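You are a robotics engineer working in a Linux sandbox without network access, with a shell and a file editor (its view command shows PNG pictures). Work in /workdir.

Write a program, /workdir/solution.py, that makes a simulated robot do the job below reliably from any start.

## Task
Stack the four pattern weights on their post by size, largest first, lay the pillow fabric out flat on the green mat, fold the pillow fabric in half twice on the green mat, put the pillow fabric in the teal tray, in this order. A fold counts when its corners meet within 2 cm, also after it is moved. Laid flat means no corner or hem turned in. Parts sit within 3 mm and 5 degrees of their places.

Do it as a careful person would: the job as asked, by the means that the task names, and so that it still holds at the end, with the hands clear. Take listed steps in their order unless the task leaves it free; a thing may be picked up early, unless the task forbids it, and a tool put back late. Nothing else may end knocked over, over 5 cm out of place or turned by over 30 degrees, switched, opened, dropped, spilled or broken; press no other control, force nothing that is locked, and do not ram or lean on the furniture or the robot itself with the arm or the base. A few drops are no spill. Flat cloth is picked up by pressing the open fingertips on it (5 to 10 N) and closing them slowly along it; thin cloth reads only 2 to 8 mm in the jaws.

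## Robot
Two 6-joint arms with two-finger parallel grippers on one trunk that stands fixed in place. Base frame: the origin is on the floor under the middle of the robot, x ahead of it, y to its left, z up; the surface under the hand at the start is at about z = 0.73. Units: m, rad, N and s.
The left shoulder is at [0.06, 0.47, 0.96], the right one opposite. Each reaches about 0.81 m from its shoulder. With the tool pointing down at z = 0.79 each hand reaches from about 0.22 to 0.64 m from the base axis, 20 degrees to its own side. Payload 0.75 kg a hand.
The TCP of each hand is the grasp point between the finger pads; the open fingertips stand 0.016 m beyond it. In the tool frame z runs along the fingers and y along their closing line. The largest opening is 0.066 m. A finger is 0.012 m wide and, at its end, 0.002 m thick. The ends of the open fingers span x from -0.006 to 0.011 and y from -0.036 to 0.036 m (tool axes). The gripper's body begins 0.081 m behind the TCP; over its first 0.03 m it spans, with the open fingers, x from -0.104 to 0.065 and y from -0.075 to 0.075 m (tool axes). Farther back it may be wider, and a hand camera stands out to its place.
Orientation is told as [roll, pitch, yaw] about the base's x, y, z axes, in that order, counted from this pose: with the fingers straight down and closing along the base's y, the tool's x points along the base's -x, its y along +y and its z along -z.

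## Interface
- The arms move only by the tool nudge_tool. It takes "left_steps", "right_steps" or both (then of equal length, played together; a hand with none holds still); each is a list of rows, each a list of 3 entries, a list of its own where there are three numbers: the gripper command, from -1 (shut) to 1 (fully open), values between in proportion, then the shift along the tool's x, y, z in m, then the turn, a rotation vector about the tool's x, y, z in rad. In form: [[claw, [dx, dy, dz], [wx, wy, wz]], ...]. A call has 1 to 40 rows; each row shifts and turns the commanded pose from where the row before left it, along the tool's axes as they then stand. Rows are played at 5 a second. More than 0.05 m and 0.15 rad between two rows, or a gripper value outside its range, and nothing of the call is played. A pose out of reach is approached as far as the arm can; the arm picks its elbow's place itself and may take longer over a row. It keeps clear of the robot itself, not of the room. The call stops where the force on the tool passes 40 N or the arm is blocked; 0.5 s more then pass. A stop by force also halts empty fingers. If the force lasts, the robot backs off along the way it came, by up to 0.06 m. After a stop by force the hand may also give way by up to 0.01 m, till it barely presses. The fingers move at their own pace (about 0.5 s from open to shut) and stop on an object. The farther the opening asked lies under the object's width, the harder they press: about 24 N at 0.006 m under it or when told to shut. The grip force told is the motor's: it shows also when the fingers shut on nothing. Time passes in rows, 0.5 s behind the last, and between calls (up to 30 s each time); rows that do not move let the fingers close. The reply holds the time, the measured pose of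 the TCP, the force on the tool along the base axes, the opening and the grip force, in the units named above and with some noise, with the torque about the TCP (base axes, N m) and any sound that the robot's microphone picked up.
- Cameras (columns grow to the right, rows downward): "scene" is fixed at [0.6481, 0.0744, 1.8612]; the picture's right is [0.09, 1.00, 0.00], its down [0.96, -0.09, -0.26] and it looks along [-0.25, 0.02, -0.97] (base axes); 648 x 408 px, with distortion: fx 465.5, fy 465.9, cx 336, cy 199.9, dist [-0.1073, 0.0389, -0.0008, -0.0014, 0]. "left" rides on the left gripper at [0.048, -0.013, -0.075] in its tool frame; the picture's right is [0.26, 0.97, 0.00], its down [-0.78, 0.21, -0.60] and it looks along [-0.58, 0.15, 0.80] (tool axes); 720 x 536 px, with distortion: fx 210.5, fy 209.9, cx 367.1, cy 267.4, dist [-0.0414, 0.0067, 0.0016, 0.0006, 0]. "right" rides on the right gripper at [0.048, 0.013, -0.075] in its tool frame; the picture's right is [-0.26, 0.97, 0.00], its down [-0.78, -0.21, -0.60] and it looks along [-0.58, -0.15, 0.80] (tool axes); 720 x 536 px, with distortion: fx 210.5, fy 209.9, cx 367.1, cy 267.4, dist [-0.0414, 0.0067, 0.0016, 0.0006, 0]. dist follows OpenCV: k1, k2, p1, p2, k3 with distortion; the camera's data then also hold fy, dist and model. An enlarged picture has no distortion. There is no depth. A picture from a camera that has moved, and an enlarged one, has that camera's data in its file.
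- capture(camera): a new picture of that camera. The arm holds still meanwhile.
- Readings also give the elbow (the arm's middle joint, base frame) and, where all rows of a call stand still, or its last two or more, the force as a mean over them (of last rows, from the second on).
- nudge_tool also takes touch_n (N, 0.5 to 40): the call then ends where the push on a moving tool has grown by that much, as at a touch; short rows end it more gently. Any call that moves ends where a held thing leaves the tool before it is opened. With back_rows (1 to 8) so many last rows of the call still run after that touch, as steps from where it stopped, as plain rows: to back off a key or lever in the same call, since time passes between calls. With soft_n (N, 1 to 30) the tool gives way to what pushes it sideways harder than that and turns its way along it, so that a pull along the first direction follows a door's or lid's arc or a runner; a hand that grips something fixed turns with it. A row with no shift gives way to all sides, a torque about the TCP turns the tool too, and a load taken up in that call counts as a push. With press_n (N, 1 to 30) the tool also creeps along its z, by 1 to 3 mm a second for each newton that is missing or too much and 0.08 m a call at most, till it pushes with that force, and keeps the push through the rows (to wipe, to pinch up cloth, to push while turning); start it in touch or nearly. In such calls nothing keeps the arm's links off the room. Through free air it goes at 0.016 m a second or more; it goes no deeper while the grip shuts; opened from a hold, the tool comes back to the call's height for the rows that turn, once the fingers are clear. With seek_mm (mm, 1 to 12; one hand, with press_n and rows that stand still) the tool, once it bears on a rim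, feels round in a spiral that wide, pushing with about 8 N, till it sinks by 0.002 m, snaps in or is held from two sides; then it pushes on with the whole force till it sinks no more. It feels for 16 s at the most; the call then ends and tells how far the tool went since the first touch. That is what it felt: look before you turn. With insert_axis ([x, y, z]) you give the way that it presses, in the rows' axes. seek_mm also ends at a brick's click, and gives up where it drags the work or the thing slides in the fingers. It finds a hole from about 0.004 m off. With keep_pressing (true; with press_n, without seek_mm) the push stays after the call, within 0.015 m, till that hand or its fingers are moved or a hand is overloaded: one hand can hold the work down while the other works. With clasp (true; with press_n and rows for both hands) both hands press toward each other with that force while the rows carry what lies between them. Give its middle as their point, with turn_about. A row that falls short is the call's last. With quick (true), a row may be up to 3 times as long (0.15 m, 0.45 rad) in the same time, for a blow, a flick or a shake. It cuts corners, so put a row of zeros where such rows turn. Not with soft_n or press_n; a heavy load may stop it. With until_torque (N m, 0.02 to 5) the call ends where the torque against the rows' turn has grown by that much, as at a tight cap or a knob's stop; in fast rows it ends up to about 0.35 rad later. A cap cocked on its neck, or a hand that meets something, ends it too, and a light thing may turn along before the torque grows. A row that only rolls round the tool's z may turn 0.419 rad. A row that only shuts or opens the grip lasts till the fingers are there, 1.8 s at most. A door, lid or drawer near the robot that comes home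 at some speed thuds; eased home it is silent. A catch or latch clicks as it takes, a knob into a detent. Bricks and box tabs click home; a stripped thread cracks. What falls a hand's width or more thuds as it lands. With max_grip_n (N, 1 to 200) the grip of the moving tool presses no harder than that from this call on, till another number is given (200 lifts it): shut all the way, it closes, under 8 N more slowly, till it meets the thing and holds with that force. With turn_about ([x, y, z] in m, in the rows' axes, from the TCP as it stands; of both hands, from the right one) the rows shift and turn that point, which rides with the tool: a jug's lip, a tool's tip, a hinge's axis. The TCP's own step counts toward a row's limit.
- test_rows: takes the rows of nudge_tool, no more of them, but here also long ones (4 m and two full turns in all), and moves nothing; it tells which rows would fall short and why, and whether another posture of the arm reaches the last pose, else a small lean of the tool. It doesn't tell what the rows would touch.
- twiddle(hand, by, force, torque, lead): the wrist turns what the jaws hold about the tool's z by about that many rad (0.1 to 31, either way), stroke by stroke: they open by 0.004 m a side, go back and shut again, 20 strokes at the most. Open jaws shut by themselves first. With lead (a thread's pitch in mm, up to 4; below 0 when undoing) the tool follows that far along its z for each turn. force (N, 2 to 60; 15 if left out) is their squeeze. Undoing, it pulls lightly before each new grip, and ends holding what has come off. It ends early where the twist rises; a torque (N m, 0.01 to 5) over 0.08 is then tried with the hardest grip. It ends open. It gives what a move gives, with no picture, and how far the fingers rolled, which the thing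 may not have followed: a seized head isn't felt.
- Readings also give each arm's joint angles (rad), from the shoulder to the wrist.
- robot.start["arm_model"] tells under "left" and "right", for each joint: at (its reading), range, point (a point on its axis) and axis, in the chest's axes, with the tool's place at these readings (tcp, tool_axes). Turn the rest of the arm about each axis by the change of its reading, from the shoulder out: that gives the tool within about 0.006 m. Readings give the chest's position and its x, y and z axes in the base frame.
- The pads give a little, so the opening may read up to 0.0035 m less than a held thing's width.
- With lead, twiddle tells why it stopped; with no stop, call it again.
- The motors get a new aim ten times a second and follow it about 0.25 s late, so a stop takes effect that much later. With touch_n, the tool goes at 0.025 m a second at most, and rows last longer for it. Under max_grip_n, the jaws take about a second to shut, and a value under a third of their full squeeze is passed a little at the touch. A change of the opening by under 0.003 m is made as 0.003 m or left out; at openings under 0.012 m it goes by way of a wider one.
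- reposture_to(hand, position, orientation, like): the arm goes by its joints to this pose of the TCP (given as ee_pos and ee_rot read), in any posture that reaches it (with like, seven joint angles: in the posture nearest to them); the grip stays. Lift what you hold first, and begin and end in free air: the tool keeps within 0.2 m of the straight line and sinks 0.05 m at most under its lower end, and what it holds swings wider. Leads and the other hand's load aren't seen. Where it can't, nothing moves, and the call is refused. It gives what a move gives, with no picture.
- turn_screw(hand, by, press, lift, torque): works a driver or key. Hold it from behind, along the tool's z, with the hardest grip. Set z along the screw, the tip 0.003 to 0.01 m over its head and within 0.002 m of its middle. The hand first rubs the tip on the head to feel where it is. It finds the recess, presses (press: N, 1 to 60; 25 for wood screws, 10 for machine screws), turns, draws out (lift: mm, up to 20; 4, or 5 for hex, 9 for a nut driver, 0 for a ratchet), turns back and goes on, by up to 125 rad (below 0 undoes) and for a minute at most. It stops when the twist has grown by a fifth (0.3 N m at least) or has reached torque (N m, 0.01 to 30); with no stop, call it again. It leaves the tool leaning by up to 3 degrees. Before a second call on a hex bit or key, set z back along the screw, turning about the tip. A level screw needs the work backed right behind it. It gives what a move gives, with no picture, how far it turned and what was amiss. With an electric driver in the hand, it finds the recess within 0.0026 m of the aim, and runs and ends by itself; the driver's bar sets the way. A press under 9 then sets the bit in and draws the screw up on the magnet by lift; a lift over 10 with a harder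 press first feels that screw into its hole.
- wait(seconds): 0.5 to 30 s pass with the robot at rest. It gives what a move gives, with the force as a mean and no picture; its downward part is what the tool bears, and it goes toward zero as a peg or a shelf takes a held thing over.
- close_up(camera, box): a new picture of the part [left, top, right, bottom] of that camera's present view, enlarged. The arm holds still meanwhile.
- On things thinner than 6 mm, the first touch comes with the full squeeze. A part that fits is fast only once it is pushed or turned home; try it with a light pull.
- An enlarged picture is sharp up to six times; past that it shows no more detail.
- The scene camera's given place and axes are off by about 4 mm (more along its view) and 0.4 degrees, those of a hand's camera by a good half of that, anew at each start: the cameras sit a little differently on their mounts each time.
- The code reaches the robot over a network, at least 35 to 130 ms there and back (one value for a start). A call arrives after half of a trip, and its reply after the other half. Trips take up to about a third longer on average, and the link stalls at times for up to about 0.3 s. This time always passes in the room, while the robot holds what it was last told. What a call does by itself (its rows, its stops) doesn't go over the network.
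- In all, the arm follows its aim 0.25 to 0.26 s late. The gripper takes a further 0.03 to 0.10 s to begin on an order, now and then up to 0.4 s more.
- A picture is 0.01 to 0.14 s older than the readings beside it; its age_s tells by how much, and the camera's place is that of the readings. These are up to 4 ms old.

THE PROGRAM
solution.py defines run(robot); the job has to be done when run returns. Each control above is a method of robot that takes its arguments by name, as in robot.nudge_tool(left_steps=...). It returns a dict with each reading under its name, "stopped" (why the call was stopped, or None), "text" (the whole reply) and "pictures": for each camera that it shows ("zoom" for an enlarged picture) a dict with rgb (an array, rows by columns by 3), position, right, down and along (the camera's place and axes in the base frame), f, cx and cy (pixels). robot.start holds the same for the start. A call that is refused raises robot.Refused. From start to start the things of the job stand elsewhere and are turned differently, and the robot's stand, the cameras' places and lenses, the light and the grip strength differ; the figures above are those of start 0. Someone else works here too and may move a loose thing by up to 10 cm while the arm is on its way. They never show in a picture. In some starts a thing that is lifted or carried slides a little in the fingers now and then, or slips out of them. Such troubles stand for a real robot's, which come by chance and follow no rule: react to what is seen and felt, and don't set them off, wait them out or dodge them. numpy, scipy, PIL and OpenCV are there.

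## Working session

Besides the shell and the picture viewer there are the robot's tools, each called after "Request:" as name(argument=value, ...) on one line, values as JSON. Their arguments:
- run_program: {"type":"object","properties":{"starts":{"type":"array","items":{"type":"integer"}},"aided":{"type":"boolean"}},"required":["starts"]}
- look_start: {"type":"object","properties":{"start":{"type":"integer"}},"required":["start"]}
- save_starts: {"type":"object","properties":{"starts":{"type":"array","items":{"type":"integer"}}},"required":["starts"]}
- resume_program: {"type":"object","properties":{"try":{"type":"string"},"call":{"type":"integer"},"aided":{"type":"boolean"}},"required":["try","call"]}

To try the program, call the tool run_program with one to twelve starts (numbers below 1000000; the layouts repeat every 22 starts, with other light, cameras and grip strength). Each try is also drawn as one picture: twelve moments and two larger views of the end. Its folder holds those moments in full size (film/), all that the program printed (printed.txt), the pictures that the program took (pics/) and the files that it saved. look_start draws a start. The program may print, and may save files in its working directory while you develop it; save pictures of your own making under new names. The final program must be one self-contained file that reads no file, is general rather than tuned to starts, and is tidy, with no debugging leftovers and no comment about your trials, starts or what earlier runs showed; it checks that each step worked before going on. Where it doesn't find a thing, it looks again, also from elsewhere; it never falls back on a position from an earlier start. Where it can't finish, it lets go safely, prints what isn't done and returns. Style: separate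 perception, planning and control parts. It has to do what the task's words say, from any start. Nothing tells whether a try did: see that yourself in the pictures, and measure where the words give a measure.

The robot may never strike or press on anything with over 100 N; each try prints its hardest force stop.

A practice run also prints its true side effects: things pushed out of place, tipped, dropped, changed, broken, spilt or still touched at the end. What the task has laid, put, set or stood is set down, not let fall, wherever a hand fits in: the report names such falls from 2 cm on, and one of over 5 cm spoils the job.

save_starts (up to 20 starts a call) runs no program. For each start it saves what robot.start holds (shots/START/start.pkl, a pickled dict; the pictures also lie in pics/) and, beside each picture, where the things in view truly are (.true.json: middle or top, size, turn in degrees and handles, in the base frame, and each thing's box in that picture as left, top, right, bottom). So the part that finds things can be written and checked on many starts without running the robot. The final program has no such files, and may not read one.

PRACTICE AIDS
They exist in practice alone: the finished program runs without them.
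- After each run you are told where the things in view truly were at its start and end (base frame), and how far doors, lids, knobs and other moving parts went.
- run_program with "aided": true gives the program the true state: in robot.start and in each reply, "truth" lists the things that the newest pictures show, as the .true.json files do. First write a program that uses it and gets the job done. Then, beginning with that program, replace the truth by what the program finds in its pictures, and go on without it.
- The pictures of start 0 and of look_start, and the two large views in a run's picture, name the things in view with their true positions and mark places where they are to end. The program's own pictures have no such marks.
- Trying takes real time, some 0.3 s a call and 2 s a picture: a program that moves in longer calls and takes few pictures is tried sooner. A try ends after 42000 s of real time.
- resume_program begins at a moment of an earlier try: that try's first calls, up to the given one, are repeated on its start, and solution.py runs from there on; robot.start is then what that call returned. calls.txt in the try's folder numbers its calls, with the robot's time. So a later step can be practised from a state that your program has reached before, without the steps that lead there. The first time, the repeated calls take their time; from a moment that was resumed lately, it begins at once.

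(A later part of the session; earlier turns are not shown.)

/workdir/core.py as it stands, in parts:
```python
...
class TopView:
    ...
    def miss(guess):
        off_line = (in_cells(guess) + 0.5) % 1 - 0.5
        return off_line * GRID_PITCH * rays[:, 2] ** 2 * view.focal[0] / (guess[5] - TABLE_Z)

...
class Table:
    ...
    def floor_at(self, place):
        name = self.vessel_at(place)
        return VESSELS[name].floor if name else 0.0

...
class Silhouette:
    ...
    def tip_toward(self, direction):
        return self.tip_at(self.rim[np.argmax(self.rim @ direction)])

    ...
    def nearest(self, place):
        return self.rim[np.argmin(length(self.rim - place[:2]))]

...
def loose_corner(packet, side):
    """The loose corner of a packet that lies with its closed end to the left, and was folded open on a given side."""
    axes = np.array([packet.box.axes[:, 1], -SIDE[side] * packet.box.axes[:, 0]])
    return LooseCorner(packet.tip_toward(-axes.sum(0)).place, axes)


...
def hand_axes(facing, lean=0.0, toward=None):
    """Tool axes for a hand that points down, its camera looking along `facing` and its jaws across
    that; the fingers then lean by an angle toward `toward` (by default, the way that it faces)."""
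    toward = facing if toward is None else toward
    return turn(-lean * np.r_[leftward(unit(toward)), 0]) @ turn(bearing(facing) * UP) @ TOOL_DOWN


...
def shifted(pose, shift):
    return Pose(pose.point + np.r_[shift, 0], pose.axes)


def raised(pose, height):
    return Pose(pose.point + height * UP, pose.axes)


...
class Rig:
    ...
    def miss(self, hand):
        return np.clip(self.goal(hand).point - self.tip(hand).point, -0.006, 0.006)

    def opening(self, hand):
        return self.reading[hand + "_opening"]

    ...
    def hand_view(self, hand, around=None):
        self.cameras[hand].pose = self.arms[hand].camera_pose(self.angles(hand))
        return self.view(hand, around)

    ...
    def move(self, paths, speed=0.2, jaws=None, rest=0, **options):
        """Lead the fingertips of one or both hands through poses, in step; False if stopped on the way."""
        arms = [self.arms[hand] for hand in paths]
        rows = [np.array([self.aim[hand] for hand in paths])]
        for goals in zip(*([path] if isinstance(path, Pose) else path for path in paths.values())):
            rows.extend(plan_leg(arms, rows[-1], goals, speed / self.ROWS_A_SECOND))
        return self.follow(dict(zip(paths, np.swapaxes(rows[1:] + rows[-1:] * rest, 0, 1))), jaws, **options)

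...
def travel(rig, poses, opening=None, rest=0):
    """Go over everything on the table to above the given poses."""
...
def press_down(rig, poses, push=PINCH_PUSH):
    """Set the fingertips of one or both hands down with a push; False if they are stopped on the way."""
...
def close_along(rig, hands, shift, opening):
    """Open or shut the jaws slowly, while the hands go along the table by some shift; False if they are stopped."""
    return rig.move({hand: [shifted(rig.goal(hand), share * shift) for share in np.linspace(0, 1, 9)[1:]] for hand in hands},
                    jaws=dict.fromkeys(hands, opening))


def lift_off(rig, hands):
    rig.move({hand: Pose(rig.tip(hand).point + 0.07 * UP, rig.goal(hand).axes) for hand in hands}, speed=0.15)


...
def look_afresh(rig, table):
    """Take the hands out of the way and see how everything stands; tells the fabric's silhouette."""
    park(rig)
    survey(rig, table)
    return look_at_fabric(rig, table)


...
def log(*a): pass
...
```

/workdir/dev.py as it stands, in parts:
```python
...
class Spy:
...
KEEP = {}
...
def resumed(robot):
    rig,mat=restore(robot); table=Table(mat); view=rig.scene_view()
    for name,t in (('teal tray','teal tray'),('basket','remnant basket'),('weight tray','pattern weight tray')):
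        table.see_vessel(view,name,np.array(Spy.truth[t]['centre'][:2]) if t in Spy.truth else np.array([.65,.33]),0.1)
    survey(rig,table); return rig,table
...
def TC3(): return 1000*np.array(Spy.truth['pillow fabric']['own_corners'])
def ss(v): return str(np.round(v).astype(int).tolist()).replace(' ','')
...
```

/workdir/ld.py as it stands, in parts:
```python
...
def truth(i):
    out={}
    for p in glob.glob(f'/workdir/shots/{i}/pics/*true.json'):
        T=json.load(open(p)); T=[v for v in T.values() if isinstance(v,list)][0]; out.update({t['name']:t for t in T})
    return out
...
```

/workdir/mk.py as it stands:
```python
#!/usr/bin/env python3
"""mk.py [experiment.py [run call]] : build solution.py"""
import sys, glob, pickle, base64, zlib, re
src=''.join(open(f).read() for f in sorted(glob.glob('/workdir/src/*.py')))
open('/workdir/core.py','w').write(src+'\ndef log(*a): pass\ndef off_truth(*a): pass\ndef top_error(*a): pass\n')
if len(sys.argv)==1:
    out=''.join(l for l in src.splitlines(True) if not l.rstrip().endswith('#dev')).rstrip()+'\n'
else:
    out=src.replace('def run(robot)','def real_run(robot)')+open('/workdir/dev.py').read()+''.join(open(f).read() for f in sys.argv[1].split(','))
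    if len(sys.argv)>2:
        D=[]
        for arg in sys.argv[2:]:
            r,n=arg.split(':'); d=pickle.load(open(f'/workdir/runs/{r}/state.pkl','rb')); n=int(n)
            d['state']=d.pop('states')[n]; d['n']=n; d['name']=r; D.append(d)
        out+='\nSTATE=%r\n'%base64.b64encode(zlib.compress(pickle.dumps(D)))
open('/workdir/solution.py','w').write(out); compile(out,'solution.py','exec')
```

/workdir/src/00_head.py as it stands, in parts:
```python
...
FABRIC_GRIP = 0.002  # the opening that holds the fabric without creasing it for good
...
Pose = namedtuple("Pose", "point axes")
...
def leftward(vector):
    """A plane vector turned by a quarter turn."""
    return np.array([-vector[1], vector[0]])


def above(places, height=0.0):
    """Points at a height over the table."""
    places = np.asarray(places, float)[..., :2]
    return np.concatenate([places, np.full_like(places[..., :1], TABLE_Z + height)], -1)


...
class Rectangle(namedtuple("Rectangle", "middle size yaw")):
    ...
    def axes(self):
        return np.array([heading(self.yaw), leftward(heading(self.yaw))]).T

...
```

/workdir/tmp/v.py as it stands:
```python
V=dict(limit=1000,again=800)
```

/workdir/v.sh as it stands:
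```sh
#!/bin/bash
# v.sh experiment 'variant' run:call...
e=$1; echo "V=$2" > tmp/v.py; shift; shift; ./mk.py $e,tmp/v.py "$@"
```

```bash
cd /workdir && sed -n '/^def print_of/,$p' src/20_fabric_view.py
```

```text
def print_of(rgb):
    """The print's figure: high on its lavender leaves, low on its orange ground."""
    light = np.log(np.float32(rgb) + 12)
    return cv2.GaussianBlur(light[..., 2] - light[..., 0], (0, 0), 1.5)


def best_match(picture, pattern):
    """How well a pattern fits into a picture at best, and at which row and column."""
    _, score, _, (column, row) = cv2.minMaxLoc(cv2.matchTemplate(picture, pattern, cv2.TM_CCOEFF_NORMED))
    return score, row, column


def millimetres(grid):
    """A grid that is told in millimetres, as a two-way array of places."""
    return 0.001 * np.moveaxis(grid, 0, -1)


def printed(top):
    """Where a map shows the orange and lavender print."""
    _, saturation, value = hue_saturation_value(top.rgb)
    tints, orange = tint(top.rgb), orange_coloured(top.rgb)
    if top.area(orange) < 2e-4:
        return np.zeros_like(orange)
    bright = value > 0.4 * np.median(value[orange])
    mask = (tints > np.median(tints[orange]) - 0.27) & (bright | (saturation > 0.35))
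    mask &= cv2.dilate(np.uint8(orange & bright), top.disc(0.036)) > 0
    return top.opened(top.closed(mask, 0.003), 0.003)


def fabric_patches(top):
    """The parts of a map that show the print, largest first."""
    return top.patches(printed(top), 4e-4)


def mirror_line(view, place, across):
    """How far the fabric's middle line passes from a place, in a direction across it; None if it does not show.

    The print is mirrored about that line."""
    top = TopView(view, place, 0.09, 0.001, 0.002)
    figure, shown = print_of(top.rgb), cv2.erode(np.uint8(printed(top)), top.disc(0.004))
    layers, matches = np.dstack([figure, shown]), []
    for slant in np.linspace(-0.16, 0.16, 9):
        axes = heading(bearing(across) + slant + np.array([0, np.pi / 2]))
        strip = top.sample(place[:2] + millimetres(np.mgrid[-60:61, -50:51:2]) @ axes, layers)
        for offset in range(-25, 26):
            ahead, behind = strip[63 + offset:96 + offset], strip[25 + offset:58 + offset][::-1]
            both = ahead[..., 1] * behind[..., 1] > 0.99
            if both.sum() > 250:
                matches.append((np.corrcoef(ahead[both, 0], behind[both, 0])[0, 1], offset, slant))
    score, offset, slant = max(matches, default=(0, 0, 0))
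    log('NOTE axis', round(score, 2), offset, round(slant, 2))  #dev
    return 0.001 * offset if score > 0.6 else None


Tip = namedtuple("Tip", "place inward angle")


def hem_corners(right, left, way):
    """The corners at the ends of a far (1) or a near (-1) hem, by the hand on their side."""
    across = unit(left - right)
    return {hand: Tip(place, unit(way * leftward(across) - SIDE[hand] * across), np.pi / 2)
            for hand, place in (("right", right), ("left", left))}


class Silhouette:
    """The fabric's outline on the table."""

    SPACING = 0.002
    HEMS = {-1: (0, 3), 1: (1, 2)}  # the near and the far one, as lines from a right corner to a left one
    DIAGONALS = ((0, 2), (1, 3))
    OPEN_CORNER = 0.026  # the most bluntness that an open corner shows

    def __init__(self, top, patch):
        self.top = top
        self.area = top.area(patch)
        self.middle = top.places[patch].mean(0)
        rim = ndimage.gaussian_filter1d(top.outline(patch), 1.5, axis=0, mode="wrap")
        run = np.r_[0, np.cumsum(length(np.diff(rim, axis=0)))]
        self.rim = np.stack([np.interp(np.arange(0, run[-1], self.SPACING), run, part) for part in rim.T], -1)
        self.box = Rectangle.around(self.rim)

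    def depth(self, place):
        """How far a place lies inside the outline; negative outside."""
        return cv2.pointPolygonTest(np.float32(self.rim), (float(place[0]), float(place[1])), True)

    def stretch(self, place, distance):
        """The rim from a place on for some way: anticlockwise, or back if the distance is negative."""
        steps = np.arange(int(abs(distance) / self.SPACING) + 1) * int(np.sign(distance))
        return self.rim[(np.argmin(length(self.rim - place)) + steps) % len(self.rim)]

    def tip_at(self, place):
        ahead, behind = (unit(self.stretch(place, way)[-1] - place) for way in (0.045, -0.045))
        angle = (bearing(behind) - bearing(ahead)) % (2 * np.pi)
        return Tip(place, heading(bearing(ahead) + angle / 2), angle)

    def tip_toward(self, direction):
        return self.tip_at(self.rim[np.argmax(self.rim @ direction)])

    def tips(self):
        """The outline's pointed places, anticlockwise."""
        angles = np.array([self.tip_at(place).angle for place in self.rim])
        sharpest = angles == ndimage.minimum_filter1d(angles, 31, mode="wrap")
        return [self.tip_at(place) for place in self.rim[sharpest & (angles < 2.3)]]

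    def corners(self):
        """The four outermost tips: near right, far right, far left, near left."""
        return [self.tip_toward(outward) for outward in self.box.diagonals]

    def nearest(self, place):
        return self.rim[np.argmin(length(self.rim - place[:2]))]

    def rim_toward(self, direction):
        """Where a line from the middle leaves the outline."""
        return self.rim[np.argmax(unit(self.rim - self.middle) @ direction)]

    def hem(self, way):
        """The corners of the far (1) or the near (-1) hem, by the hand on their side."""
        return hem_corners(*(self.corners()[index].place for index in self.HEMS[way]), way)

    def bluntness(self, place, outward):
        """How broad a corner's very end is: a corner that is turned in or under ends in a straight edge."""
        end = self.rim[length(self.rim - place) < 0.05] - place
        ways = heading(bearing(outward) + np.linspace(-0.2, 0.2, 5))
        return max(np.ptp(end[end @ way > (end @ way).max() - 0.003] @ leftward(way)) for way in ways)

    def hems_meeting(self, index):
        """Where the hems that run into a corner would meet, and the ways from there along the long and the short one."""
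        hems = [self.stretch(self.corners()[index].place, way * (-1) ** index)[12:] for way in (-0.07, 0.07)]
        axes = np.array([unit(hem[-1] - hem[0]) for hem in hems])
        normals = leftward(axes.T).T
        return np.linalg.lstsq(normals, np.sum(normals * np.mean(hems, axis=1), axis=1), rcond=None)[0], axes

    def corner_print(self, index):
        """The print in a corner by the millimetre; rows run along the long hem."""
        meeting, axes = self.hems_meeting(index)
        return print_of(self.top.sample(meeting + millimetres(np.mgrid[:125, :54]) @ axes))

    def corner_figure(self):
        """The print that all four corners show."""
        return np.median([self.corner_print(index) for index in range(4)], axis=0)

    def open_corners(self):
        """Which corners lie open. The print is mirrored, so an open corner shows the same figure as another."""
        prints = [self.corner_print(index)[4:50, 4:50] for index in range(4)]
        likeness = [max(best_match(other, own[3:-3, 3:-3])[0] for other in prints if other is not own) for own in prints]
        bluntness = [self.bluntness(corner.place, outward) for corner, outward in zip(self.corners(), self.box.diagonals)]
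        return (np.array(likeness) > 0.55) & (np.array(bluntness) < self.OPEN_CORNER)

    def shortfall(self, line):
        """By how much two corners lie nearer to each other than on the flat fabric."""
        flat, corners = Rectangle(self.middle, FABRIC_SIZE, 0.0).corners, self.corners()
        return length(flat[line[0]] - flat[line[1]]) - length(corners[line[0]].place - corners[line[1]].place)

    def worst_shortfall(self):
        return max(self.shortfall((index - 1, index)) for index in range(4))

    def disorder(self, way):
        """Zero for a far (1) or near (-1) hem that lies at full length with open corners, and more the worse it lies."""
        line = self.HEMS[way]
        return 0.03 * np.sum(~self.open_corners()[list(line)]) + max(self.shortfall(line) - 0.02, 0)

    def deepest_dent(self):
        """How far the rim falls back behind the straight lines from corner to corner."""
        places = np.array([corner.place for corner in self.corners()])
        return max(-self.depth(place) for place in np.linspace(places, np.roll(places, 1, axis=0), 30).reshape(-1, 2))

    def is_spread(self):
        return self.area > 0.09 and min(map(self.shortfall, self.HEMS.values())) < 0.075

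    def is_folded(self):
        return not self.is_spread() and self.area > 0.82 * self.box.size.prod()

    def is_flat(self):
        """The near hem has to be the straightest, as the first fold will hide it."""
        return (self.area > 0.972 * FABRIC_SIZE.prod() and self.open_corners().all() and self.deepest_dent() < 0.017
                and self.worst_shortfall() < 0.02 and self.shortfall(self.HEMS[-1]) < 0.014)


def tip_near(view, tip, spread=0.022):
    """A tip of the fabric as a closer picture shows it; as it was, if it is not to be seen."""
    top = TopView(view, tip.place, 0.13, 0.001, 0.002)
    for patch in fabric_patches(top)[:1]:
        rim = Silhouette(top, patch).rim
        near = rim[length(rim - tip.place) < spread]
        if len(near):
            return tip._replace(place=near[np.argmin(near @ tip.inward)])
    return tip


def corner_rise(view, scene, seen, index):
    """How high a corner stands: by how far its tip shifts against the print behind it, from the scene camera's
    picture to a slanting one."""
    corner = seen.corners()[index]
    inner = corner.place + 0.065 * corner.inward
    pattern = print_of(seen.top.sample(inner + millimetres(np.mgrid[-25:26, -25:26])))
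    score, *cell = best_match(print_of(view.sample(above(inner + millimetres(np.mgrid[-45:46, -45:46]), 0.002))), pattern)
    expected = corner._replace(place=corner.place + 0.001 * (np.array(cell) - 20))
    slant = np.subtract(*((corner.place - point[:2]) / (point[2] - TABLE_Z) for point in (view.pose.point, scene.pose.point)))
    return (tip_near(view, expected, 0.03).place - expected.place) @ slant / (slant @ slant) if score > 0.5 else 0.0


def lower_layers_end(strip, figure):
    """On which side and how far the lower layer stands out at the end of a strip that lies with its hems on the far
    side; None if the upper layer's corners are not at the strip's."""
    right, left = (best_match(strip.corner_print(index)[:74], figure[8:56, 10:44]) for index in strip.HEMS[1])
    log('NOTE ends', np.round([right, left], 2).tolist())  #dev
    if min(right[0], left[0]) < 0.8:
        return None
    return "right" if right[1] > left[1] else "left", 0.001 * abs(right[1] - left[1])


# Where the four corners of a packet lie, and the ways from there along its long and its short hems.
LooseCorner = namedtuple("LooseCorner", "place axes")


def loose_corner(packet, side):
    """The loose corner of a packet that lies with its closed end to the left, and was folded open on a given side."""
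    axes = np.array([packet.box.axes[:, 1], -SIDE[side] * packet.box.axes[:, 0]])
    return LooseCorner(packet.tip_toward(-axes.sum(0)).place, axes)


def outermost_corners(rim, corner):
    """The corners that stand out at a packet's loose corner, from the one farthest along to the one farthest across."""
    rim = rim[length(rim - corner.place) < 0.035]
    return rim[np.argmin(rim @ corner.axes.T @ [[1, 1, 0.35], [0.35, 1, 1]], axis=0)]


def corners_in(view, corner, floor):
    """The outermost corners as a close picture shows them; None if it does not."""
    top = TopView(view, corner.place, 0.06, 0.0005, floor + 0.003)
    for patch in fabric_patches(top)[:1]:
        return above(outermost_corners(top.outline(patch), corner), floor + 0.001)
    return None


def print_place(view, corner, figure, first, last):
    """Find the rows of a flat corner's figure between two distances from its short hem on a packet. Tells how well
    they fit, how many millimetres along and across the loose corner they put their own, and how they are turned."""
    def fit(yaw):
        places = corner.place + millimetres(np.mgrid[first - 20:last + 34, -16:84]) @ corner.axes @ turn(yaw * UP)[:2, :2]
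        score, along, across = best_match(print_of(view.sample(above(places, 0.008))), figure[first:last, 4:])
        return score, along - 20, across - 20, yaw

    return max(map(fit, np.linspace(-0.2, 0.2, 9)))


def uppermost_corner(views, corner, figure):
    """The corner of a packet's uppermost layer, found by laying the print of a flat corner on it; None if it does not show."""
    def surface(along, across, yaw, height, sag, curl, flap):
        """The points of a corner, by the millimetre, that sags and then curls up toward its short hem, most at its tip."""
        rows, columns = grid = np.mgrid[:60, :36]
        slopes = (np.interp(rows, [19, 25, 41, 47], [curl, sag, sag, 0.0])
                  + flap * np.interp(rows, [19, 25], [1, 0]) * np.interp(columns, [0, 24], [1, 0]))
        short, rise = (np.cumsum(part[::-1], axis=0)[::-1] for part in (1 - np.cos(slopes), np.sin(slopes)))
        places = millimetres(grid + np.array([along + short, across + 0 * short])) @ corner.axes @ turn(yaw * UP)[:2, :2]
        return above(corner.place + places) + 0.001 * (height + rise[..., None]) * UP

    def misfit(shape):
        shown = [print_of(view.sample(surface(*shape))) for view in views]
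        return -np.mean([np.corrcoef(seen[part].ravel(), figure[part].ravel())[0, 1]
                         for seen, part in product(shown, (np.s_[2:16, 2:18], np.s_[2:25, 2:36], np.s_[2:60, 2:36]))])

    nearer, farther = (print_place(views[0], corner, figure, first, first + 40)[0] for first in (45, 85))
    log('NOTE ruck', round(nearer, 2), round(farther, 2))  #dev
    if nearer < 0.7 or farther < 0.56:  # the layer is rucked or turned back, and the next one shows in its place
        return None
    flat = print_place(views[0], corner, figure, 26, 76)[1:]
    first = np.array(min((flat + rest for rest in product((4, 8, 12, 16), (-0.4, -0.1, 0.2), np.arange(-0.5, 1.3, 0.25), (0,))),
                         key=misfit))
    simplex = np.vstack([first, first + np.diag([1.5, 1.5, 0.04, 2, 0.15, 0.15, 0.2])])
    fit = minimize(misfit, first, method="Nelder-Mead", options=dict(initial_simplex=simplex, xatol=0.01))
    log('NOTE fit', round(-fit.fun, 2), fit.x[3:].round(1))  #dev
    return surface(*fit.x)[0, 0] if fit.fun < -0.78 else None


def fabric_extent(view):
    """A rectangle around the fabric, wherever it is on the table; None if it is not to be seen."""
    top = TopView(view, WORK_AREA.middle, 0.75, 0.002, 0.02)
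    patches = [patch for patch in fabric_patches(top)
               if top.area(patch) > 0.004 and WORK_AREA.depth(top.places[patch].mean(0)) > 0]
    return Rectangle.around(top.outline(patches[0])) if patches else None


# The lowest point of hanging fabric, and the bearing along which the fabric lies flat just above it.
HangingTip = namedtuple("HangingTip", "point plane")


def hanging_tip(views, region, heights):
    """The lowest tip of fabric that hangs over a region, between two heights, as all the pictures
    allow it; None if none hangs there."""
    step = 0.003
    local = np.array(list(product(*(np.arange(-half, half + step / 2, step) for half in region.size / 2))))
    points = np.array([above(region.place(local), height) for height in np.arange(*heights, step)])
    masks = [cv2.erode(cv2.dilate(255 * np.uint8(orange_coloured(view.rgb)), np.ones((13, 13))), np.ones((9, 9)))
             for view in views]
    filled = np.all([view.sample(points, mask) > 127 for view, mask in zip(views, masks)], axis=0)
    levels = np.nonzero(filled.any(1))[0]
    levels = max(np.split(levels, 1 + np.nonzero(np.diff(levels) * step > 0.025)[0]), key=len)
    if len(levels) * step < 0.015:
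        return None
    lowest, body = points[levels[0]][filled[levels[0]]][0], points[filled]
    end = body[(length(body - lowest) < 0.05) & (body[:, 2] < lowest[2] + 0.023), :2]
    middle = body[length(body - lowest) < 0.025, :2].mean(0)
    sights = np.array([bearing(middle - view.pose.point[:2]) for view in views])
    widths = np.ptp(end @ leftward(heading(sights).T), axis=0)
    planes = np.linspace(0, np.pi, 36, endpoint=False)
    misfit = length(0.004 + 0.044 * np.abs(np.sin(planes[:, None] - sights)) - widths)
    return HangingTip(np.r_[middle, lowest[2]], planes[np.argmin(misfit)])
```

```bash
cd /workdir && cat > e81.py <<'E'
def rel(rig,h,corner,tag):
    rig.hand_view(h); C=TC3(); (c1,c2),(c0,_),(c3,_)=KEEP['rel']; Q=np.c_[(C[:,:2]-C[c2,:2])@corner.axes.T,C[:,2]-730]
    log('NOTE',tag,'o%.1f'%(1000*rig.opening(h)),'0'+ss(Q[c0]),'3'+ss(Q[c3]),'1'+ss(Q[c1]),'at'+ss((C[c2,:2]-1000*corner.place+1000*KEEP['off'][:2])@corner.axes.T),round(1000*Spy.truth['pillow fabric']['top_z']-730))
def shift_half(rig,table,h,s,inset,w,push,lift,dx,dy):
    s,inset,w,lift,dx,dy=np.array([s,inset,w,lift,dx,dy])/1000
    seen=look_afresh(rig,table); corner=loose_corner(seen,'right'); along,inward=corner.axes
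    edge=seen.nearest(corner.place+(s,0.18)@corner.axes); floor=table.floor_at(seen.middle)
    pose=Pose(above(edge-inset*inward,floor+0.004),hand_axes(-leftward(along)))
    travel(rig,{h:pose},w); rel(rig,h,corner,'before'); press_down(rig,{h:pose},push); rel(rig,h,corner,'down')
    follow=w/2*along*V.get('follow',1); close_along(rig,[h],follow,FABRIC_GRIP); held=shifted(pose,follow)
    rig.move({h:raised(held,lift)},speed=0.05,rest=1); rel(rig,h,corner,'held')
    d=np.array([dx,dy])@corner.axes; rig.move({h:raised(shifted(held,d),lift)},speed=0.04,rest=1); rel(rig,h,corner,'moved')
    press_down(rig,{h:shifted(held,d)},push); close_along(rig,[h],-follow,w); lift_off(rig,[h]); rel(rig,h,corner,'end')
def main(robot):
    rig,table=resumed(robot)
    for v in V['S']: log('NOTE',ss(v)); shift_half(rig,table,'right',*v)
    look_afresh(rig,table)
    print(*[l for l in open('log.txt') if 'NOTE' in l],sep='')
E
./v.sh e81.py "dict(S=[(55,16,30,5,12,14,0),(55,16,30,5,12,-14,0),(55,16,30,5,12,0,12),(55,16,30,5,12,0,-12)])" 164_start228:200
```

```text
(no output)
```

Request:
resume_program(try="164_start228", call=200, aided=true)

```text
start 228: the program ran to its end; ended at 398 s after 87 calls; force stops 0; side effects: none; picture: runs/165_start228/film.png
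truly, at the start (base frame, m): weight post middle [0.56, -0.364, 0.772], turned -36.0 degrees; large pattern weight middle [0.422, -0.431, 0.744], turned -90.0 degrees; medium pattern weight middle [0.329, -0.364, 0.744], turned -90.0 degrees; small pattern weight middle [0.329, -0.442, 0.744], turned -90.0 degrees; tiny pattern weight middle [0.407, -0.353, 0.744], turned -172.0 degrees; pillow fabric middle [0.647, 0.311, 0.753], its own corners [[0.718, 0.412, 0.745], [0.546, 0.39, 0.739], [0.56, 0.217, 0.739], [0.761, 0.244, 0.747]], 28% lying open; green mat top [0.475, -0.025, 0.73], turned 90.0 degrees; fabric tray top [0.398, 0.363, 0.734], turned -87.0 degrees; pattern weight tray middle [0.375, -0.401, 0.736], turned -90.0 degrees; teal tray middle [0.398, 0.363, 0.75], turned -87.0 degrees
truly, at the end (base frame, m): weight post middle [0.56, -0.364, 0.772], turned -36.0 degrees; large pattern weight middle [0.422, -0.431, 0.744], turned -90.0 degrees; medium pattern weight middle [0.329, -0.364, 0.744], turned -90.0 degrees; small pattern weight middle [0.329, -0.442, 0.744], turned -90.0 degrees; tiny pattern weight middle [0.407, -0.353, 0.744], turned -172.0 degrees; pillow fabric middle [0.43, -0.018, 0.735], its own corners [[0.35, -0.118, 0.744], [0.347, -0.103, 0.731], [0.34, -0.109, 0.732], [0.353, -0.116, 0.733]], 27% lying open; green mat top [0.475, -0.025, 0.73], turned 90.0 degrees; fabric tray top [0.398, 0.363, 0.734], turned -87.0 degrees; teal tray middle [0.398, 0.363, 0.75], turned -87.0 degrees; pattern weight tray middle [0.375, -0.401, 0.736], turned -90.0 degrees
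[202 0s 572r] NOTE [55,16,30,5,12,14,0]
[208 308s 579r] NOTE before o29.5 0[-11,-1,2] 3[-8,-1,13] 1[-6,-7,2] at[7,4] 23
[214 314s 586r] NOTE down o29.8 0[-11,-1,2] 3[-8,-1,13] 1[-6,-7,2] at[7,7] 24
[218 319s 603r] NOTE held o2.4 0[-11,-1,2] 3[-22,15,11] 1[-6,-7,2] at[18,14] 34
[220 321s 607r] NOTE moved o2.4 0[-10,-1,2] 3[-16,22,14] 1[-6,-7,2] at[18,14] 35
[224 326s 621r] NOTE end o30.0 0[-10,-3,2] 3[-13,8,14] 1[-5,-8,2] at[8,2] 23
[224 326s 621r] NOTE [55,16,30,5,12,-14,0]
[232 335s 629r] NOTE before o30.0 0[-10,-2,2] 3[-12,9,14] 1[-6,-7,2] at[6,4] 23
[238 342s 635r] NOTE down o30.2 0[-10,-2,3] 3[-12,8,14] 1[-6,-7,2] at[6,6] 23
[241 345s 646r] NOTE held o2.2 0[-10,0,3] 3[-16,6,15] 1[-7,-6,2] at[13,16] 24
[243 346s 650r] NOTE moved o2.2 0[-11,-1,2] 3[-17,5,14] 1[-7,-7,2] at[12,12] 23
[247 351s 663r] NOTE end o30.5 0[-10,-2,3] 3[-13,2,14] 1[-6,-8,2] at[0,3] 22
[247 351s 663r] NOTE [55,16,30,5,12,0,12]
[253 360s 671r] NOTE before o30.5 0[-10,-1,3] 3[-13,3,14] 1[-7,-8,2] at[12,-1] 22
[256 363s 680r] NOTE down o29.8 0[-10,0,3] 3[-11,4,14] 1[-6,-7,2] at[12,2] 23
[259 367s 699r] NOTE held o2.4 0[-9,4,3] 3[-15,23,14] 1[-6,-7,2] at[11,12] 34
[261 368s 704r] NOTE moved o2.4 0[-9,5,3] 3[-14,25,14] 1[-6,-6,2] at[5,24] 32
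[265 373s 725r] NOTE end o30.5 0[-9,2,2] 3[-14,7,15] 1[-7,-8,2] at[-3,12] 25
[265 373s 725r] NOTE [55,16,30,5,12,0,-12]
[271 381s 733r] NOTE before o30.5 0[-9,2,2] 3[-13,7,15] 1[-7,-7,2] at[6,4] 25
[274 384s 740r] NOTE down o30.5 0[-9,2,2] 3[-14,9,14] 1[-7,-7,2] at[7,3] 26
[277 387s 756r] NOTE held o2.4 0[-11,9,3] 3[-15,11,15] 1[-8,-6,2] at[6,9] 34
[279 389s 760r] NOTE moved o2.4 0[-12,8,3] 3[-15,10,15] 1[-8,-6,2] at[10,2] 35
[283 393s 780r] NOTE end o30.0 0[-12,7,3] 3[-15,5,14] 1[-7,-6,2] at[10,-1] 30
```

```bash
cd /workdir && sed -i "s/(c1,c2),(c0,_),(c3,_)=KEEP\['rel'\]/(c2,c1),(c3,_),(c0,_)=KEEP['rel']/" e81.py && R=0.15 python3 tmp/hv.py 165 4 228:204-224,256-261
```

```text
(no output)
```

View /workdir/tmp/a.png

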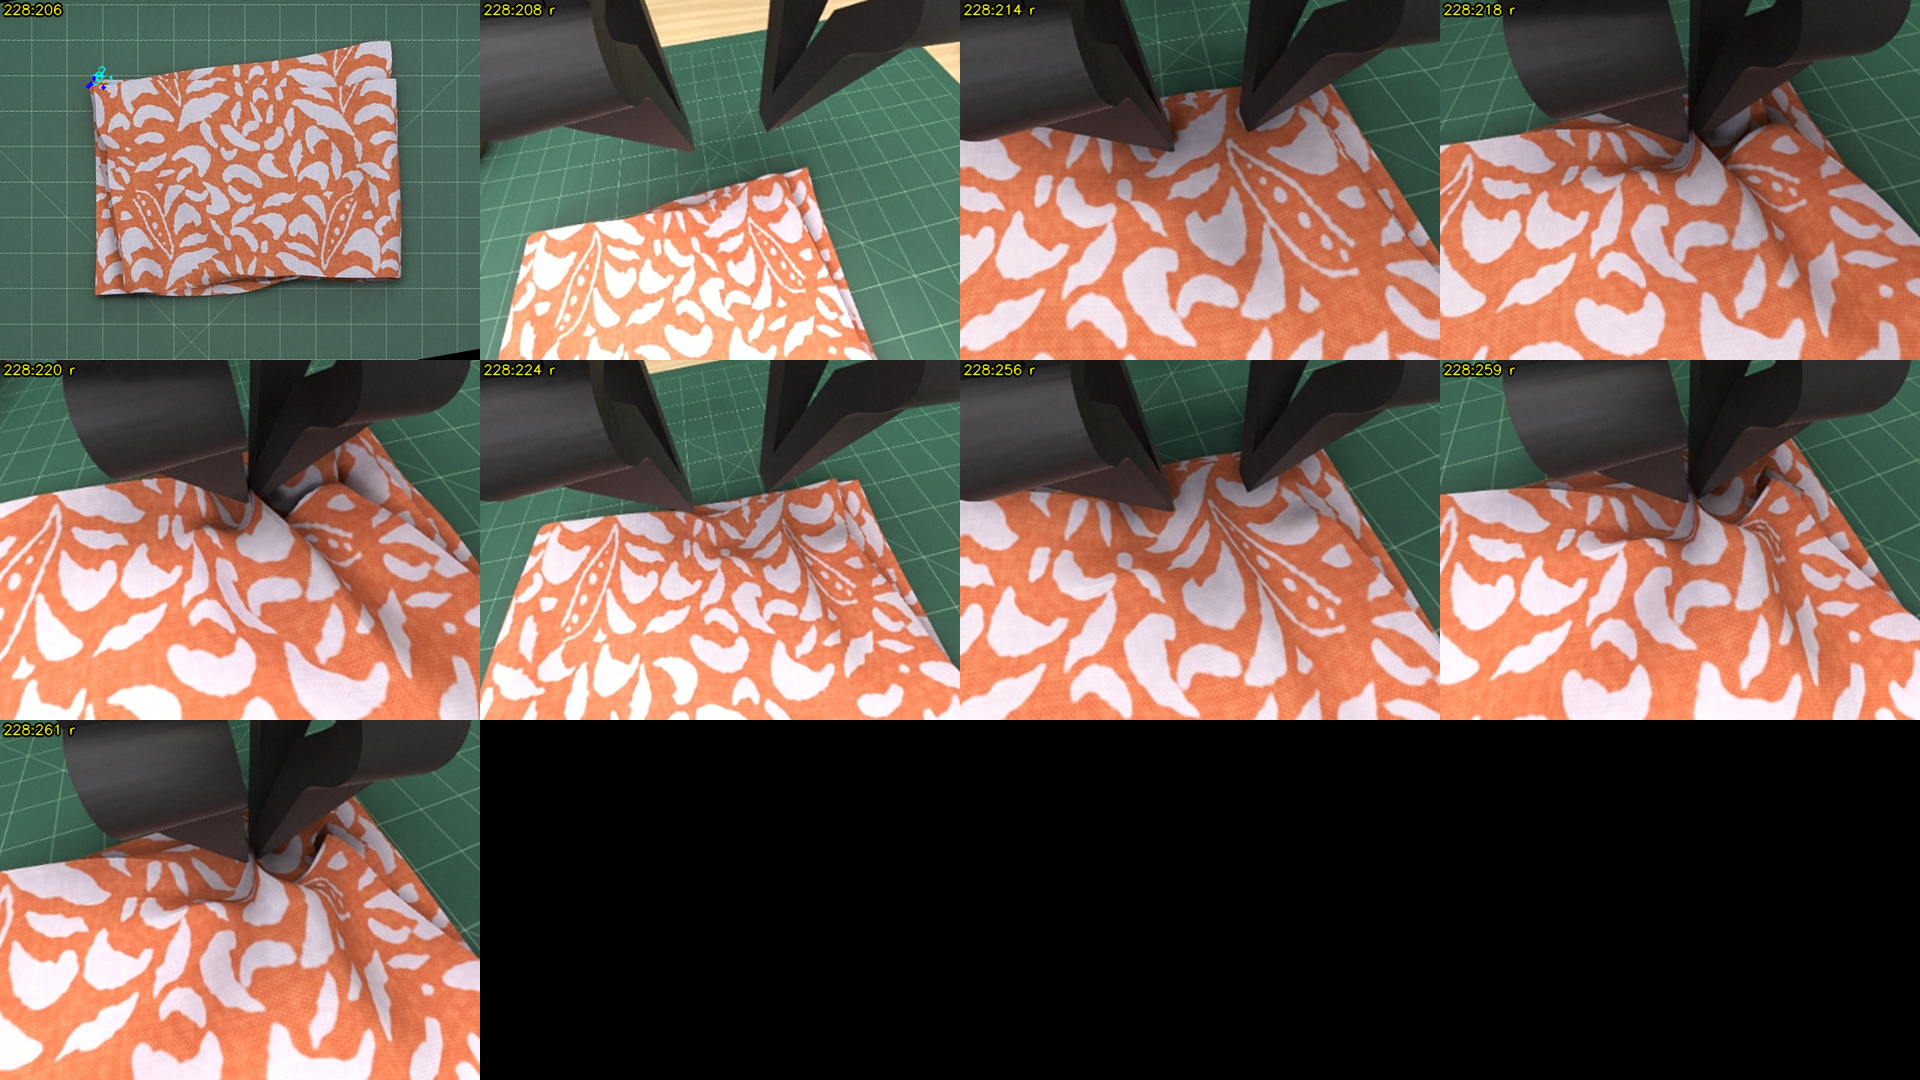

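```bash
cd /workdir && cat tmp/f2.py; python3 tmp/f2.py 151 154 156 | awk '$3>330' | cut -c1-250; python3 tmp/k2.py 151 154 156 | awk -F'|' '$3>0' | cut -c1-170
```

```text
import sys,re; sys.path.insert(0,'/workdir')
from ld import *
ss=lambda v:'['+','.join(f'{x:3.0f}' for x in v)+']'
for r in sum((runs(p+'_*') for p in sys.argv[1:]),[]):
    L=open(f'runs/{r}/log.txt').read().splitlines()
    if not any('NOTE end' in l for l in L): continue
    V=views(r); off=state(r)['keep']['off']; num=lambda l:int(l[1:].split()[0])
    C=lambda v:1000*(np.array(v.truth['pillow fabric']['own_corners'])+off)
    for l in L:
        if 'NOTE near' not in l: continue
        n=num(l); e=next((num(x) for x in L if 'NOTE end' in x and n<num(x)<n+60),None)
        if e is None: continue
        C0=C([v for v in V if v.n<=n][-1]); k=np.argsort(C0[:,0]); mv=sorted(k[:2],key=lambda i:C0[i,0]); c0,c3=mv; c1,c2=sorted(k[2:],key=lambda i:abs(i-c0)==2)
        pv=[v for v in V if n<v.n<e and v.hand]; sh=[v for v in V if e<v.n<e+8 and v.hand][:3]
        if len(sh)<3: continue
        h=sh[0].hand; a=unit(np.r_[(C0[c2]-C0[c3])[:2],0]); R=np.array([a,-SIDE[h]*np.r_[leftward(a[:2]),0],UP])
        g=[v for v in pv if v.hand==h][-1]; T=lambda v,hh=h:1000*v.tips[hh].point; F=C(sh[2]); S=C(sh[0])
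        print(r[:3],r.split('start')[1],n,h[0],len(pv),'o',round(1e4*g.opening[h]),round(1e4*pv[-1].opening[OTHER[h]]),'pre3',ss(R@(C0[c3]-T(g)))[:8],'0',ss(R@(C0[c0]-T(g)))[:8],'held3',ss(R@(C(g)[c3]-T(g))),'0',ss(R@(C(g)[c0]-T(g))),'hand',ss(R@(T(sh[0])-S[c2])),'3',ss(R@(S[c3]-T(sh[0]))),'end3',ss(R@(F[c3]-F[c2])),'0',ss(R@(F[c0]-F[c2])),'1',ss(R@(F[c1]-F[c2]))[:8])
151 58 498 l 2 o 23 29 pre3 [-36,-13 0 [-51,  1 held3 [  1,  4, -0] 0 [-50, 23,  2] hand [-58, 13, 15] 3 [  0,  4, -1] end3 [-60, 19, 18] 0 [-144,108,  7] 1 [-16,  1
151 58 789 l 2 o 26 35 pre3 [-23,-13 0 [-45,-14 held3 [  0,-14, 28] 0 [ -2, -5, 19] hand [-58, 18, 18] 3 [ 10,-13, 25] end3 [ -6,  4,  1] 0 [-17,  2,  8] 1 [-10,  6
151 59 594 l 3 o 27 32 pre3 [-36,-23 0 [-48,-15 held3 [  1,-17, 30] 0 [ -1,-14, -1] hand [-55, 16, 18] 3 [  9,-21, 25] end3 [-14, -8,  1] 0 [-24, -3, 12] 1 [-12,  1
151 62 540 r 2 o 23 46 pre3 [-35,-17 0 [-44,-18 held3 [ -2, -7, 26] 0 [  1, -7, -3] hand [-62,  9, 15] 3 [  7, -6, 25] end3 [-14,  4, -2] 0 [-21,  3, 12] 1 [-23, -5
151 64 553 l 2 o 25 42 pre3 [-26,-18 0 [-45,-16 held3 [  1,-19, 28] 0 [ -3,-18, 26] hand [-64, 14, 15] 3 [ 10,-20, 24] end3 [-25, -4, -1] 0 [-28, -6,  5] 1 [-12,  7
151 65 833 l 2 o 27 35 pre3 [-30,-16 0 [-43,-19 held3 [  1,-13, 26] 0 [  0,-12, -2] hand [-62, 15, 18] 3 [  9,-13, 20] end3 [-24,  6,  3] 0 [-64,  2, 27] 1 [-11, -0
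151 65 1080 l 2 o 26 38 pre3 [-31,-17 0 [-44,-17 held3 [  2,-11, 26] 0 [  1,-12, -1] hand [-61,  9, 18] 3 [  9, -9, 24] end3 [ -8,  4,  1] 0 [-36, -1, 26] 1 [-28, 11
151 66 737 l 2 o 23 40 pre3 [-32,-25 0 [-41,-23 held3 [  0,  7, 25] 0 [ -1, -1, 13] hand [-62, 11, 15] 3 [ 10,  3, 23] end3 [-16,  2,  8] 0 [-30, -3,  9] 1 [ -6, -3
154 92 541 r 2 o 22 34 pre3 [-36,-19 0 [-43,-15 held3 [ -1, -6, 24] 0 [  1, -4, -4] hand [-60, 12, 19] 3 [  7, -8, 22] end3 [-13,  4,  8] 0 [-28, 10, 21] 1 [-28, 15
154 92 926 l 2 o 25 34 pre3 [-33,-13 0 [-45,-15 held3 [  2,-10, 26] 0 [  1, -9, -2] hand [-59,  7, 18] 3 [  8,-13, 23] end3 [ -7,  3,  3] 0 [-24, -5, 20] 1 [-10, -3
154 93 389 l 2 o 24 31 pre3 [-37,-19 0 [-49,-21 held3 [  1, -8, 29] 0 [  0,-12, -1] hand [-68,  6, 21] 3 [ 11, -8, 25] end3 [ -2,  5,  1] 0 [-25, -5, 17] 1 [-14,  0
154 93 1249 l 2 o 26 36 pre3 [-33,-25 0 [-46,-21 held3 [  1,-15, 31] 0 [ -0,-13, -1] hand [-59, 19, 15] 3 [ 10,-14, 27] end3 [-22,  2,  0] 0 [-47,  8, 29] 1 [ -7,  2
154 96 982 l 2 o 33 44 pre3 [-22,-13 0 [-45,-16 held3 [  2,-16, 31] 0 [ -1,-17,  6] hand [-60, 14, 19] 3 [ 12,-13, 30] end3 [-11, -2,  2] 0 [-31, -6, 15] 1 [ -7,  1
154 98 886 l 4 o 32 44 pre3 [-22,-19 0 [-33,-17 held3 [  3, -9, 33] 0 [  1,-14,  1] hand [-67, -1, -1] 3 [ 14, -9, 33] end3 [-78, -2, 35] 0 [-95,-16,  5] 1 [-29, 20
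154 168 497 l 2 o 22 46 pre3 [-41,-16 0 [-46,-12 held3 [ -1, -7, 16] 0 [ -1,-10,  4] hand [-63, 18, 21] 3 [  5, -7, 14] end3 [ -5,  7, 11] 0 [-26,  3,  9] 1 [ -5,  3
154 171 1173 r 2 o 24 48 pre3 [-25,-12 0 [-42,-17 held3 [  1, -6, 31] 0 [ -1,  2, 15] hand [-60, 12, 18] 3 [ 10, -7, 29] end3 [-17, -0,  4] 0 [-26,  1, 17] 1 [-43, 30
154 174 528 r 2 o 24 35 pre3 [-30,-20 0 [-45,-12 held3 [ -2,-15, 27] 0 [ -1,-11, -2] hand [-54, 15,  7] 3 [  6,-18, 25] end3 [-15, -4,  7] 0 [-48, -4,  9] 1 [-25, 26
156 209 360 l 2 o 78 35 pre3 [-37,-18 0 [-44,-18 held3 [ -6, -2, 26] 0 [ -2,-12, -0] hand [-59, 18, 21] 3 [  4, -2, 26] end3 [ -6,  6,  5] 0 [-37,  6, 24] 1 [ -9,  2
151 | 57 | 1 | 401 | n2 z 1 f1 z 1 side  2 -> low-up [ -1,-12] z 1, 1 | n3 z 1 f0 z 3 side -5 -> low-up [-28, 39] z 0, 1 | hems | [ -6, -4] | BAD
151 | 58 | 1 | 470 | n1 z 3 f2 z 5 side -1 -> low-up [ -2, 15] z 1, 5 | n0 z 1 f3 z17 side -8 -> low-up [-17,-13] z12,17 | hems | [ -1,-10] | BAD
151 | 58 | 2 | 761 | n1 z 2 f2 z 2 side -3 -> low-up [ -6, 10] z 1, 3 | n0 z 1 f3 z19 side -8 -> low-up [ -0,-23] z 7,20 | hems | [ -6,-12] | BAD
151 | 59 | 1 | 563 | n1 z 6 f2 z 1 side -2 -> low-up [ -2, 13] z 1, 1 | n0 z 1 f3 z 8 side  1 -> low-up [-11,-10] z 1, 6 | hems | [ -7, -5] | 
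151 | 60 | 1 | 529 | n2 z 3 f1 z 1 side  2 -> low-up [  2, -6] z 1, 2 | n3 z 2 f0 z 9 side -9 -> low-up [-11,  9] z 1,10 | hems | [ -3,  6] | 
151 | 61 | 1 | 411 | n1 z11 f2 z 4 side -3 -> low-up [ -9,  5] z 1, 9 | n0 z 1 f3 z 1 side -6 -> low-up [ -3,-15] z 2, 1 | hems | [ -7, -8] | 
151 | 62 | 1 | 512 | n2 z 1 f1 z 1 side  0 -> low-up [ -1,-10] z 1, 1 | n3 z 7 f0 z 8 side -1 -> low-up [  4, 22] z 1, 7 | hems | [-15,  1] | BAD
151 | 63 | 1 | 402 | n2 z 2 f1 z 1 side -3 -> low-up [ -2, -7] z 1, 1 | n3 z 1 f0 z 7 side -1 -> low-up [  3,  9] z 1, 7 | hems | [ -6,  1] | 
151 | 64 | 1 | 525 | n1 z 8 f2 z 2 side -0 -> low-up [ -8, 13] z 1, 2 | n0 z 5 f3 z16 side-13 -> low-up [ -6,-18] z 4,19 | hems | [ -5, -4] | BAD
151 | 65 | 1 | 1052 | n3 z 1 f0 z 1 side -2 -> low-up [-12, 27] z 6, 1 | n2 z 1 f1 z13 side-13 -> low-up [ -2,-15] z 1,13 | hems | [ -4, -6] | BAD
154 | 92 | 1 | 511 | n2 z 1 f1 z 1 side -3 -> low-up [ -5, -8] z 3, 4 | n3 z 2 f0 z 2 side  1 -> low-up [-15, 28] z 1, 1 | hems | [ -2,  0] | BAD
154 | 92 | 2 | 896 | n3 z10 f0 z 1 side -8 -> low-up [  4,  9] z 1, 1 | n2 z 4 f1 z 2 side -7 -> low-up [ -0,-12] z 1, 4 | hems | [ -8, -0] | 
154 | 93 | 1 | 1216 | n3 z 2 f0 z 7 side -8 -> low-up [  0,  8] z 4, 7 | n2 z 1 f1 z13 side -5 -> low-up [ -5,-14] z 2,13 | hems | [ -4,-14] | 
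154 | 96 | 1 | 952 | n1 z11 f2 z 1 side -4 -> low-up [ -1,  7] z 1, 1 | n0 z 2 f3 z22 side-11 -> low-up [ -1,-23] z 3,23 | hems | [ -7,-12] | BAD
154 | 98 | 1 | 421 | n0 z 1 f3 z 1 side -6 -> low-up [ -6,-11] z 7, 1 | n1 z 1 f2 z 1 side  4 -> low-up [ -2,  9] z 1, 2 | hems | [  0,  1] | 
154 | 98 | 2 | 853 | n3 z 1 f0 z 3 side -4 -> low-up [-22, 29] z 1,14 | n2 z 1 f1 z16 side -9 -> low-up [ -3,-12] z 5,16 | hems | [ -7, -8] | BAD
154 | 168 | 1 | 467 | n1 z 5 f2 z 1 side -3 -> low-up [ -3,  5] z 1, 1 | n0 z 6 f3 z 1 side -4 -> low-up [ -5, -4] z 1, 5 | hems | [ -9, -4] | 
154 | 174 | 1 | 498 | n2 z 1 f1 z 1 side  1 -> low-up [ -8,-15] z 1, 1 | n3 z 1 f0 z 6 side  1 -> low-up [-23, 28] z 1,16 | hems | [ -7, -6] | BAD
156 | 209 | 1 | 330 | n3 z 1 f0 z 1 side  3 -> low-up [ -3,  6] z 1, 1 | n2 z 1 f1 z 6 side -2 -> low-up [ -1, -8] z 1, 7 | hems | [ -0,  0] | 
```

```bash
cd /workdir && cat > e82.py <<'E'
def rel(rig,h,corner,tag):
    rig.hand_view(h); C=TC3(); (c2,c1),(c3,_),(c0,_)=KEEP['rel']; Q=np.c_[(C[:,:2]-C[c2,:2])@corner.axes.T,C[:,2]-730]
    log('NOTE',tag,'0'+ss(Q[c0]),'3'+ss(Q[c3]),'1'+ss(Q[c1]),'at'+ss((C[c2,:2]-1000*corner.place+1000*KEEP['off'][:2])@corner.axes.T),round(1000*Spy.truth['pillow fabric']['top_z']-730))
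def roll(rig,table,seen,h,lat,w,path):
    corner=loose_corner(seen,'right'); along,inward=corner.axes; floor=table.floor_at(seen.middle)
    tip=seen.tip_toward(0.6*along-inward).place; end=seen.nearest(tip+0.01*along+lat/1000*inward)
    poses=[Pose(above(tip+(lat/1000)*inward+((end-tip)@along+s/1000)*along,floor+z/1000),hand_axes(along*V.get('face',-1))) for s,z in path]
    if V.get('across'): poses=[p._replace(axes=hand_axes(-leftward(along))) for p in poses]
    travel(rig,{h:poses[0]},w/1000); rig.move({h:raised(poses[0],0.015)},speed=0.1,rest=1); miss=rig.miss(h); rel(rig,h,corner,'before')
    for p in poses: rig.move({h:Pose(p.point+miss,p.axes)},speed=0.04); rel(rig,h,corner,ss(1000*(rig.tip(h).point-p.point)))
    lift_off(rig,[h]); rel(rig,h,corner,'end')
def main(robot):
    rig,table=resumed(robot); seen=look_afresh(rig,table)
    for v in V['S']: log('NOTE',str(v).replace(' ','')); roll(rig,table,seen,'left',*v); seen=look_afresh(rig,table)
    print(*[l for l in open('log.txt') if 'NOTE' in l],sep='')
E
./v.sh e82.py "dict(across=1,S=[(12,6,[(-25,35),(-25,10),(-10,10)]),(12,6,[(10,18),(-8,16),(-22,8)]),(45,6,[(-25,35),(-25,10),(-10,10)]),(45,6,[(10,18),(-8,16),(-22,8)])])" 164_start228:200
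```

```text
(no output)
```

Request:
resume_program(try="164_start228", call=200, aided=true)

```text
start 228: the program ran to its end; ended at 362 s after 66 calls; force stops 0; side effects: none; picture: runs/166_start228/film.png
truly, at the start (base frame, m): weight post middle [0.56, -0.364, 0.772], turned -36.0 degrees; large pattern weight middle [0.422, -0.431, 0.744], turned -90.0 degrees; medium pattern weight middle [0.329, -0.364, 0.744], turned -90.0 degrees; small pattern weight middle [0.329, -0.442, 0.744], turned -90.0 degrees; tiny pattern weight middle [0.407, -0.353, 0.744], turned -172.0 degrees; pillow fabric middle [0.647, 0.311, 0.753], its own corners [[0.718, 0.412, 0.745], [0.546, 0.39, 0.739], [0.56, 0.217, 0.739], [0.761, 0.244, 0.747]], 28% lying open; green mat top [0.475, -0.025, 0.73], turned 90.0 degrees; fabric tray top [0.398, 0.363, 0.734], turned -87.0 degrees; pattern weight tray middle [0.375, -0.401, 0.736], turned -90.0 degrees; teal tray middle [0.398, 0.363, 0.75], turned -87.0 degrees
truly, at the end (base frame, m): weight post middle [0.56, -0.364, 0.772], turned -36.0 degrees; large pattern weight middle [0.422, -0.431, 0.744], turned -90.0 degrees; medium pattern weight middle [0.329, -0.364, 0.744], turned -90.0 degrees; small pattern weight middle [0.329, -0.442, 0.744], turned -90.0 degrees; tiny pattern weight middle [0.407, -0.353, 0.744], turned -172.0 degrees; pillow fabric middle [0.408, 0.014, 0.734], its own corners [[0.344, -0.095, 0.743], [0.344, -0.087, 0.731], [0.338, -0.094, 0.732], [0.344, -0.098, 0.732]], 27% lying open; green mat top [0.475, -0.025, 0.73], turned 90.0 degrees; fabric tray top [0.398, 0.363, 0.734], turned -87.0 degrees; teal tray middle [0.398, 0.363, 0.75], turned -87.0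 degrees; pattern weight tray middle [0.375, -0.401, 0.736], turned -90.0 degrees
[206 303s 9r] NOTE (12,6,[(-25,35),(-25,10),(-10,10)])
[209 309s 13r] NOTE before 0[-2,6,13] 3[-5,6,2] 1[6,7,1] at[0,-2] 23
[211 310s 14r] NOTE [-2,-1,1] 0[-2,6,13] 3[-5,6,2] 1[6,7,1] at[0,-2] 23
[213 312s 17r] NOTE [-2,-1,0] 0[-2,6,13] 3[-5,6,2] 1[6,7,1] at[0,-2] 23
[215 313s 21r] NOTE [-2,1,-4] 0[-2,6,13] 3[-5,6,2] 1[6,7,1] at[0,-2] 23
[217 314s 24r] NOTE end 0[-2,6,13] 3[-5,6,2] 1[6,7,1] at[0,-2] 23
[221 317s 30r] NOTE (12,6,[(10,18),(-8,16),(-22,8)])
[224 324s 34r] NOTE before 0[-2,6,13] 3[-5,6,2] 1[6,7,1] at[1,-3] 23
[226 325s 35r] NOTE [-2,-1,0] 0[-2,6,13] 3[-5,6,2] 1[6,7,1] at[1,-3] 23
[228 326s 36r] NOTE [-1,-2,0] 0[-2,6,13] 3[-5,6,2] 1[6,7,1] at[1,-3] 23
[230 327s 40r] NOTE [1,-3,0] 0[-2,6,13] 3[-5,6,2] 1[6,7,1] at[1,-3] 23
[232 328s 43r] NOTE end 0[-2,6,13] 3[-5,6,2] 1[6,7,1] at[1,-3] 23
[236 332s 49r] NOTE (45,6,[(-25,35),(-25,10),(-10,10)])
[239 338s 52r] NOTE before 0[-2,6,13] 3[-5,6,2] 1[6,7,1] at[0,-2] 23
[241 339s 54r] NOTE [-1,1,0] 0[-2,6,13] 3[-5,6,2] 1[6,7,1] at[0,-2] 23
[243 340s 57r] NOTE [-1,1,1] 0[-2,6,13] 3[-5,6,2] 1[6,7,1] at[0,-2] 23
[245 342s 62r] NOTE [-2,1,-3] 0[-2,6,13] 3[-5,6,2] 1[6,7,1] at[0,-2] 23
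[247 343s 66r] NOTE end 0[-2,6,13] 3[-5,6,2] 1[6,7,1] at[0,-2] 23
[251 346s 72r] NOTE (45,6,[(10,18),(-8,16),(-22,8)])
[254 352s 75r] NOTE before 0[-2,6,13] 3[-5,6,2] 1[6,7,1] at[0,-3] 23
[256 354s 77r] NOTE [0,-1,1] 0[-2,6,13] 3[-5,6,2] 1[6,7,1] at[0,-3] 23
[258 355s 79r] NOTE [1,-1,0] 0[-2,6,13] 3[-5,6,2] 1[6,7,1] at[0,-3] 23
[260 356s 83r] NOTE [1,0,0] 0[-2,6,13] 3[-5,6,2] 1[6,7,1] at[0,-3] 23
[262 357s 87r] NOTE end 0[-2,6,13] 3[-5,6,2] 1[6,7,1] at[0,-3] 23
```

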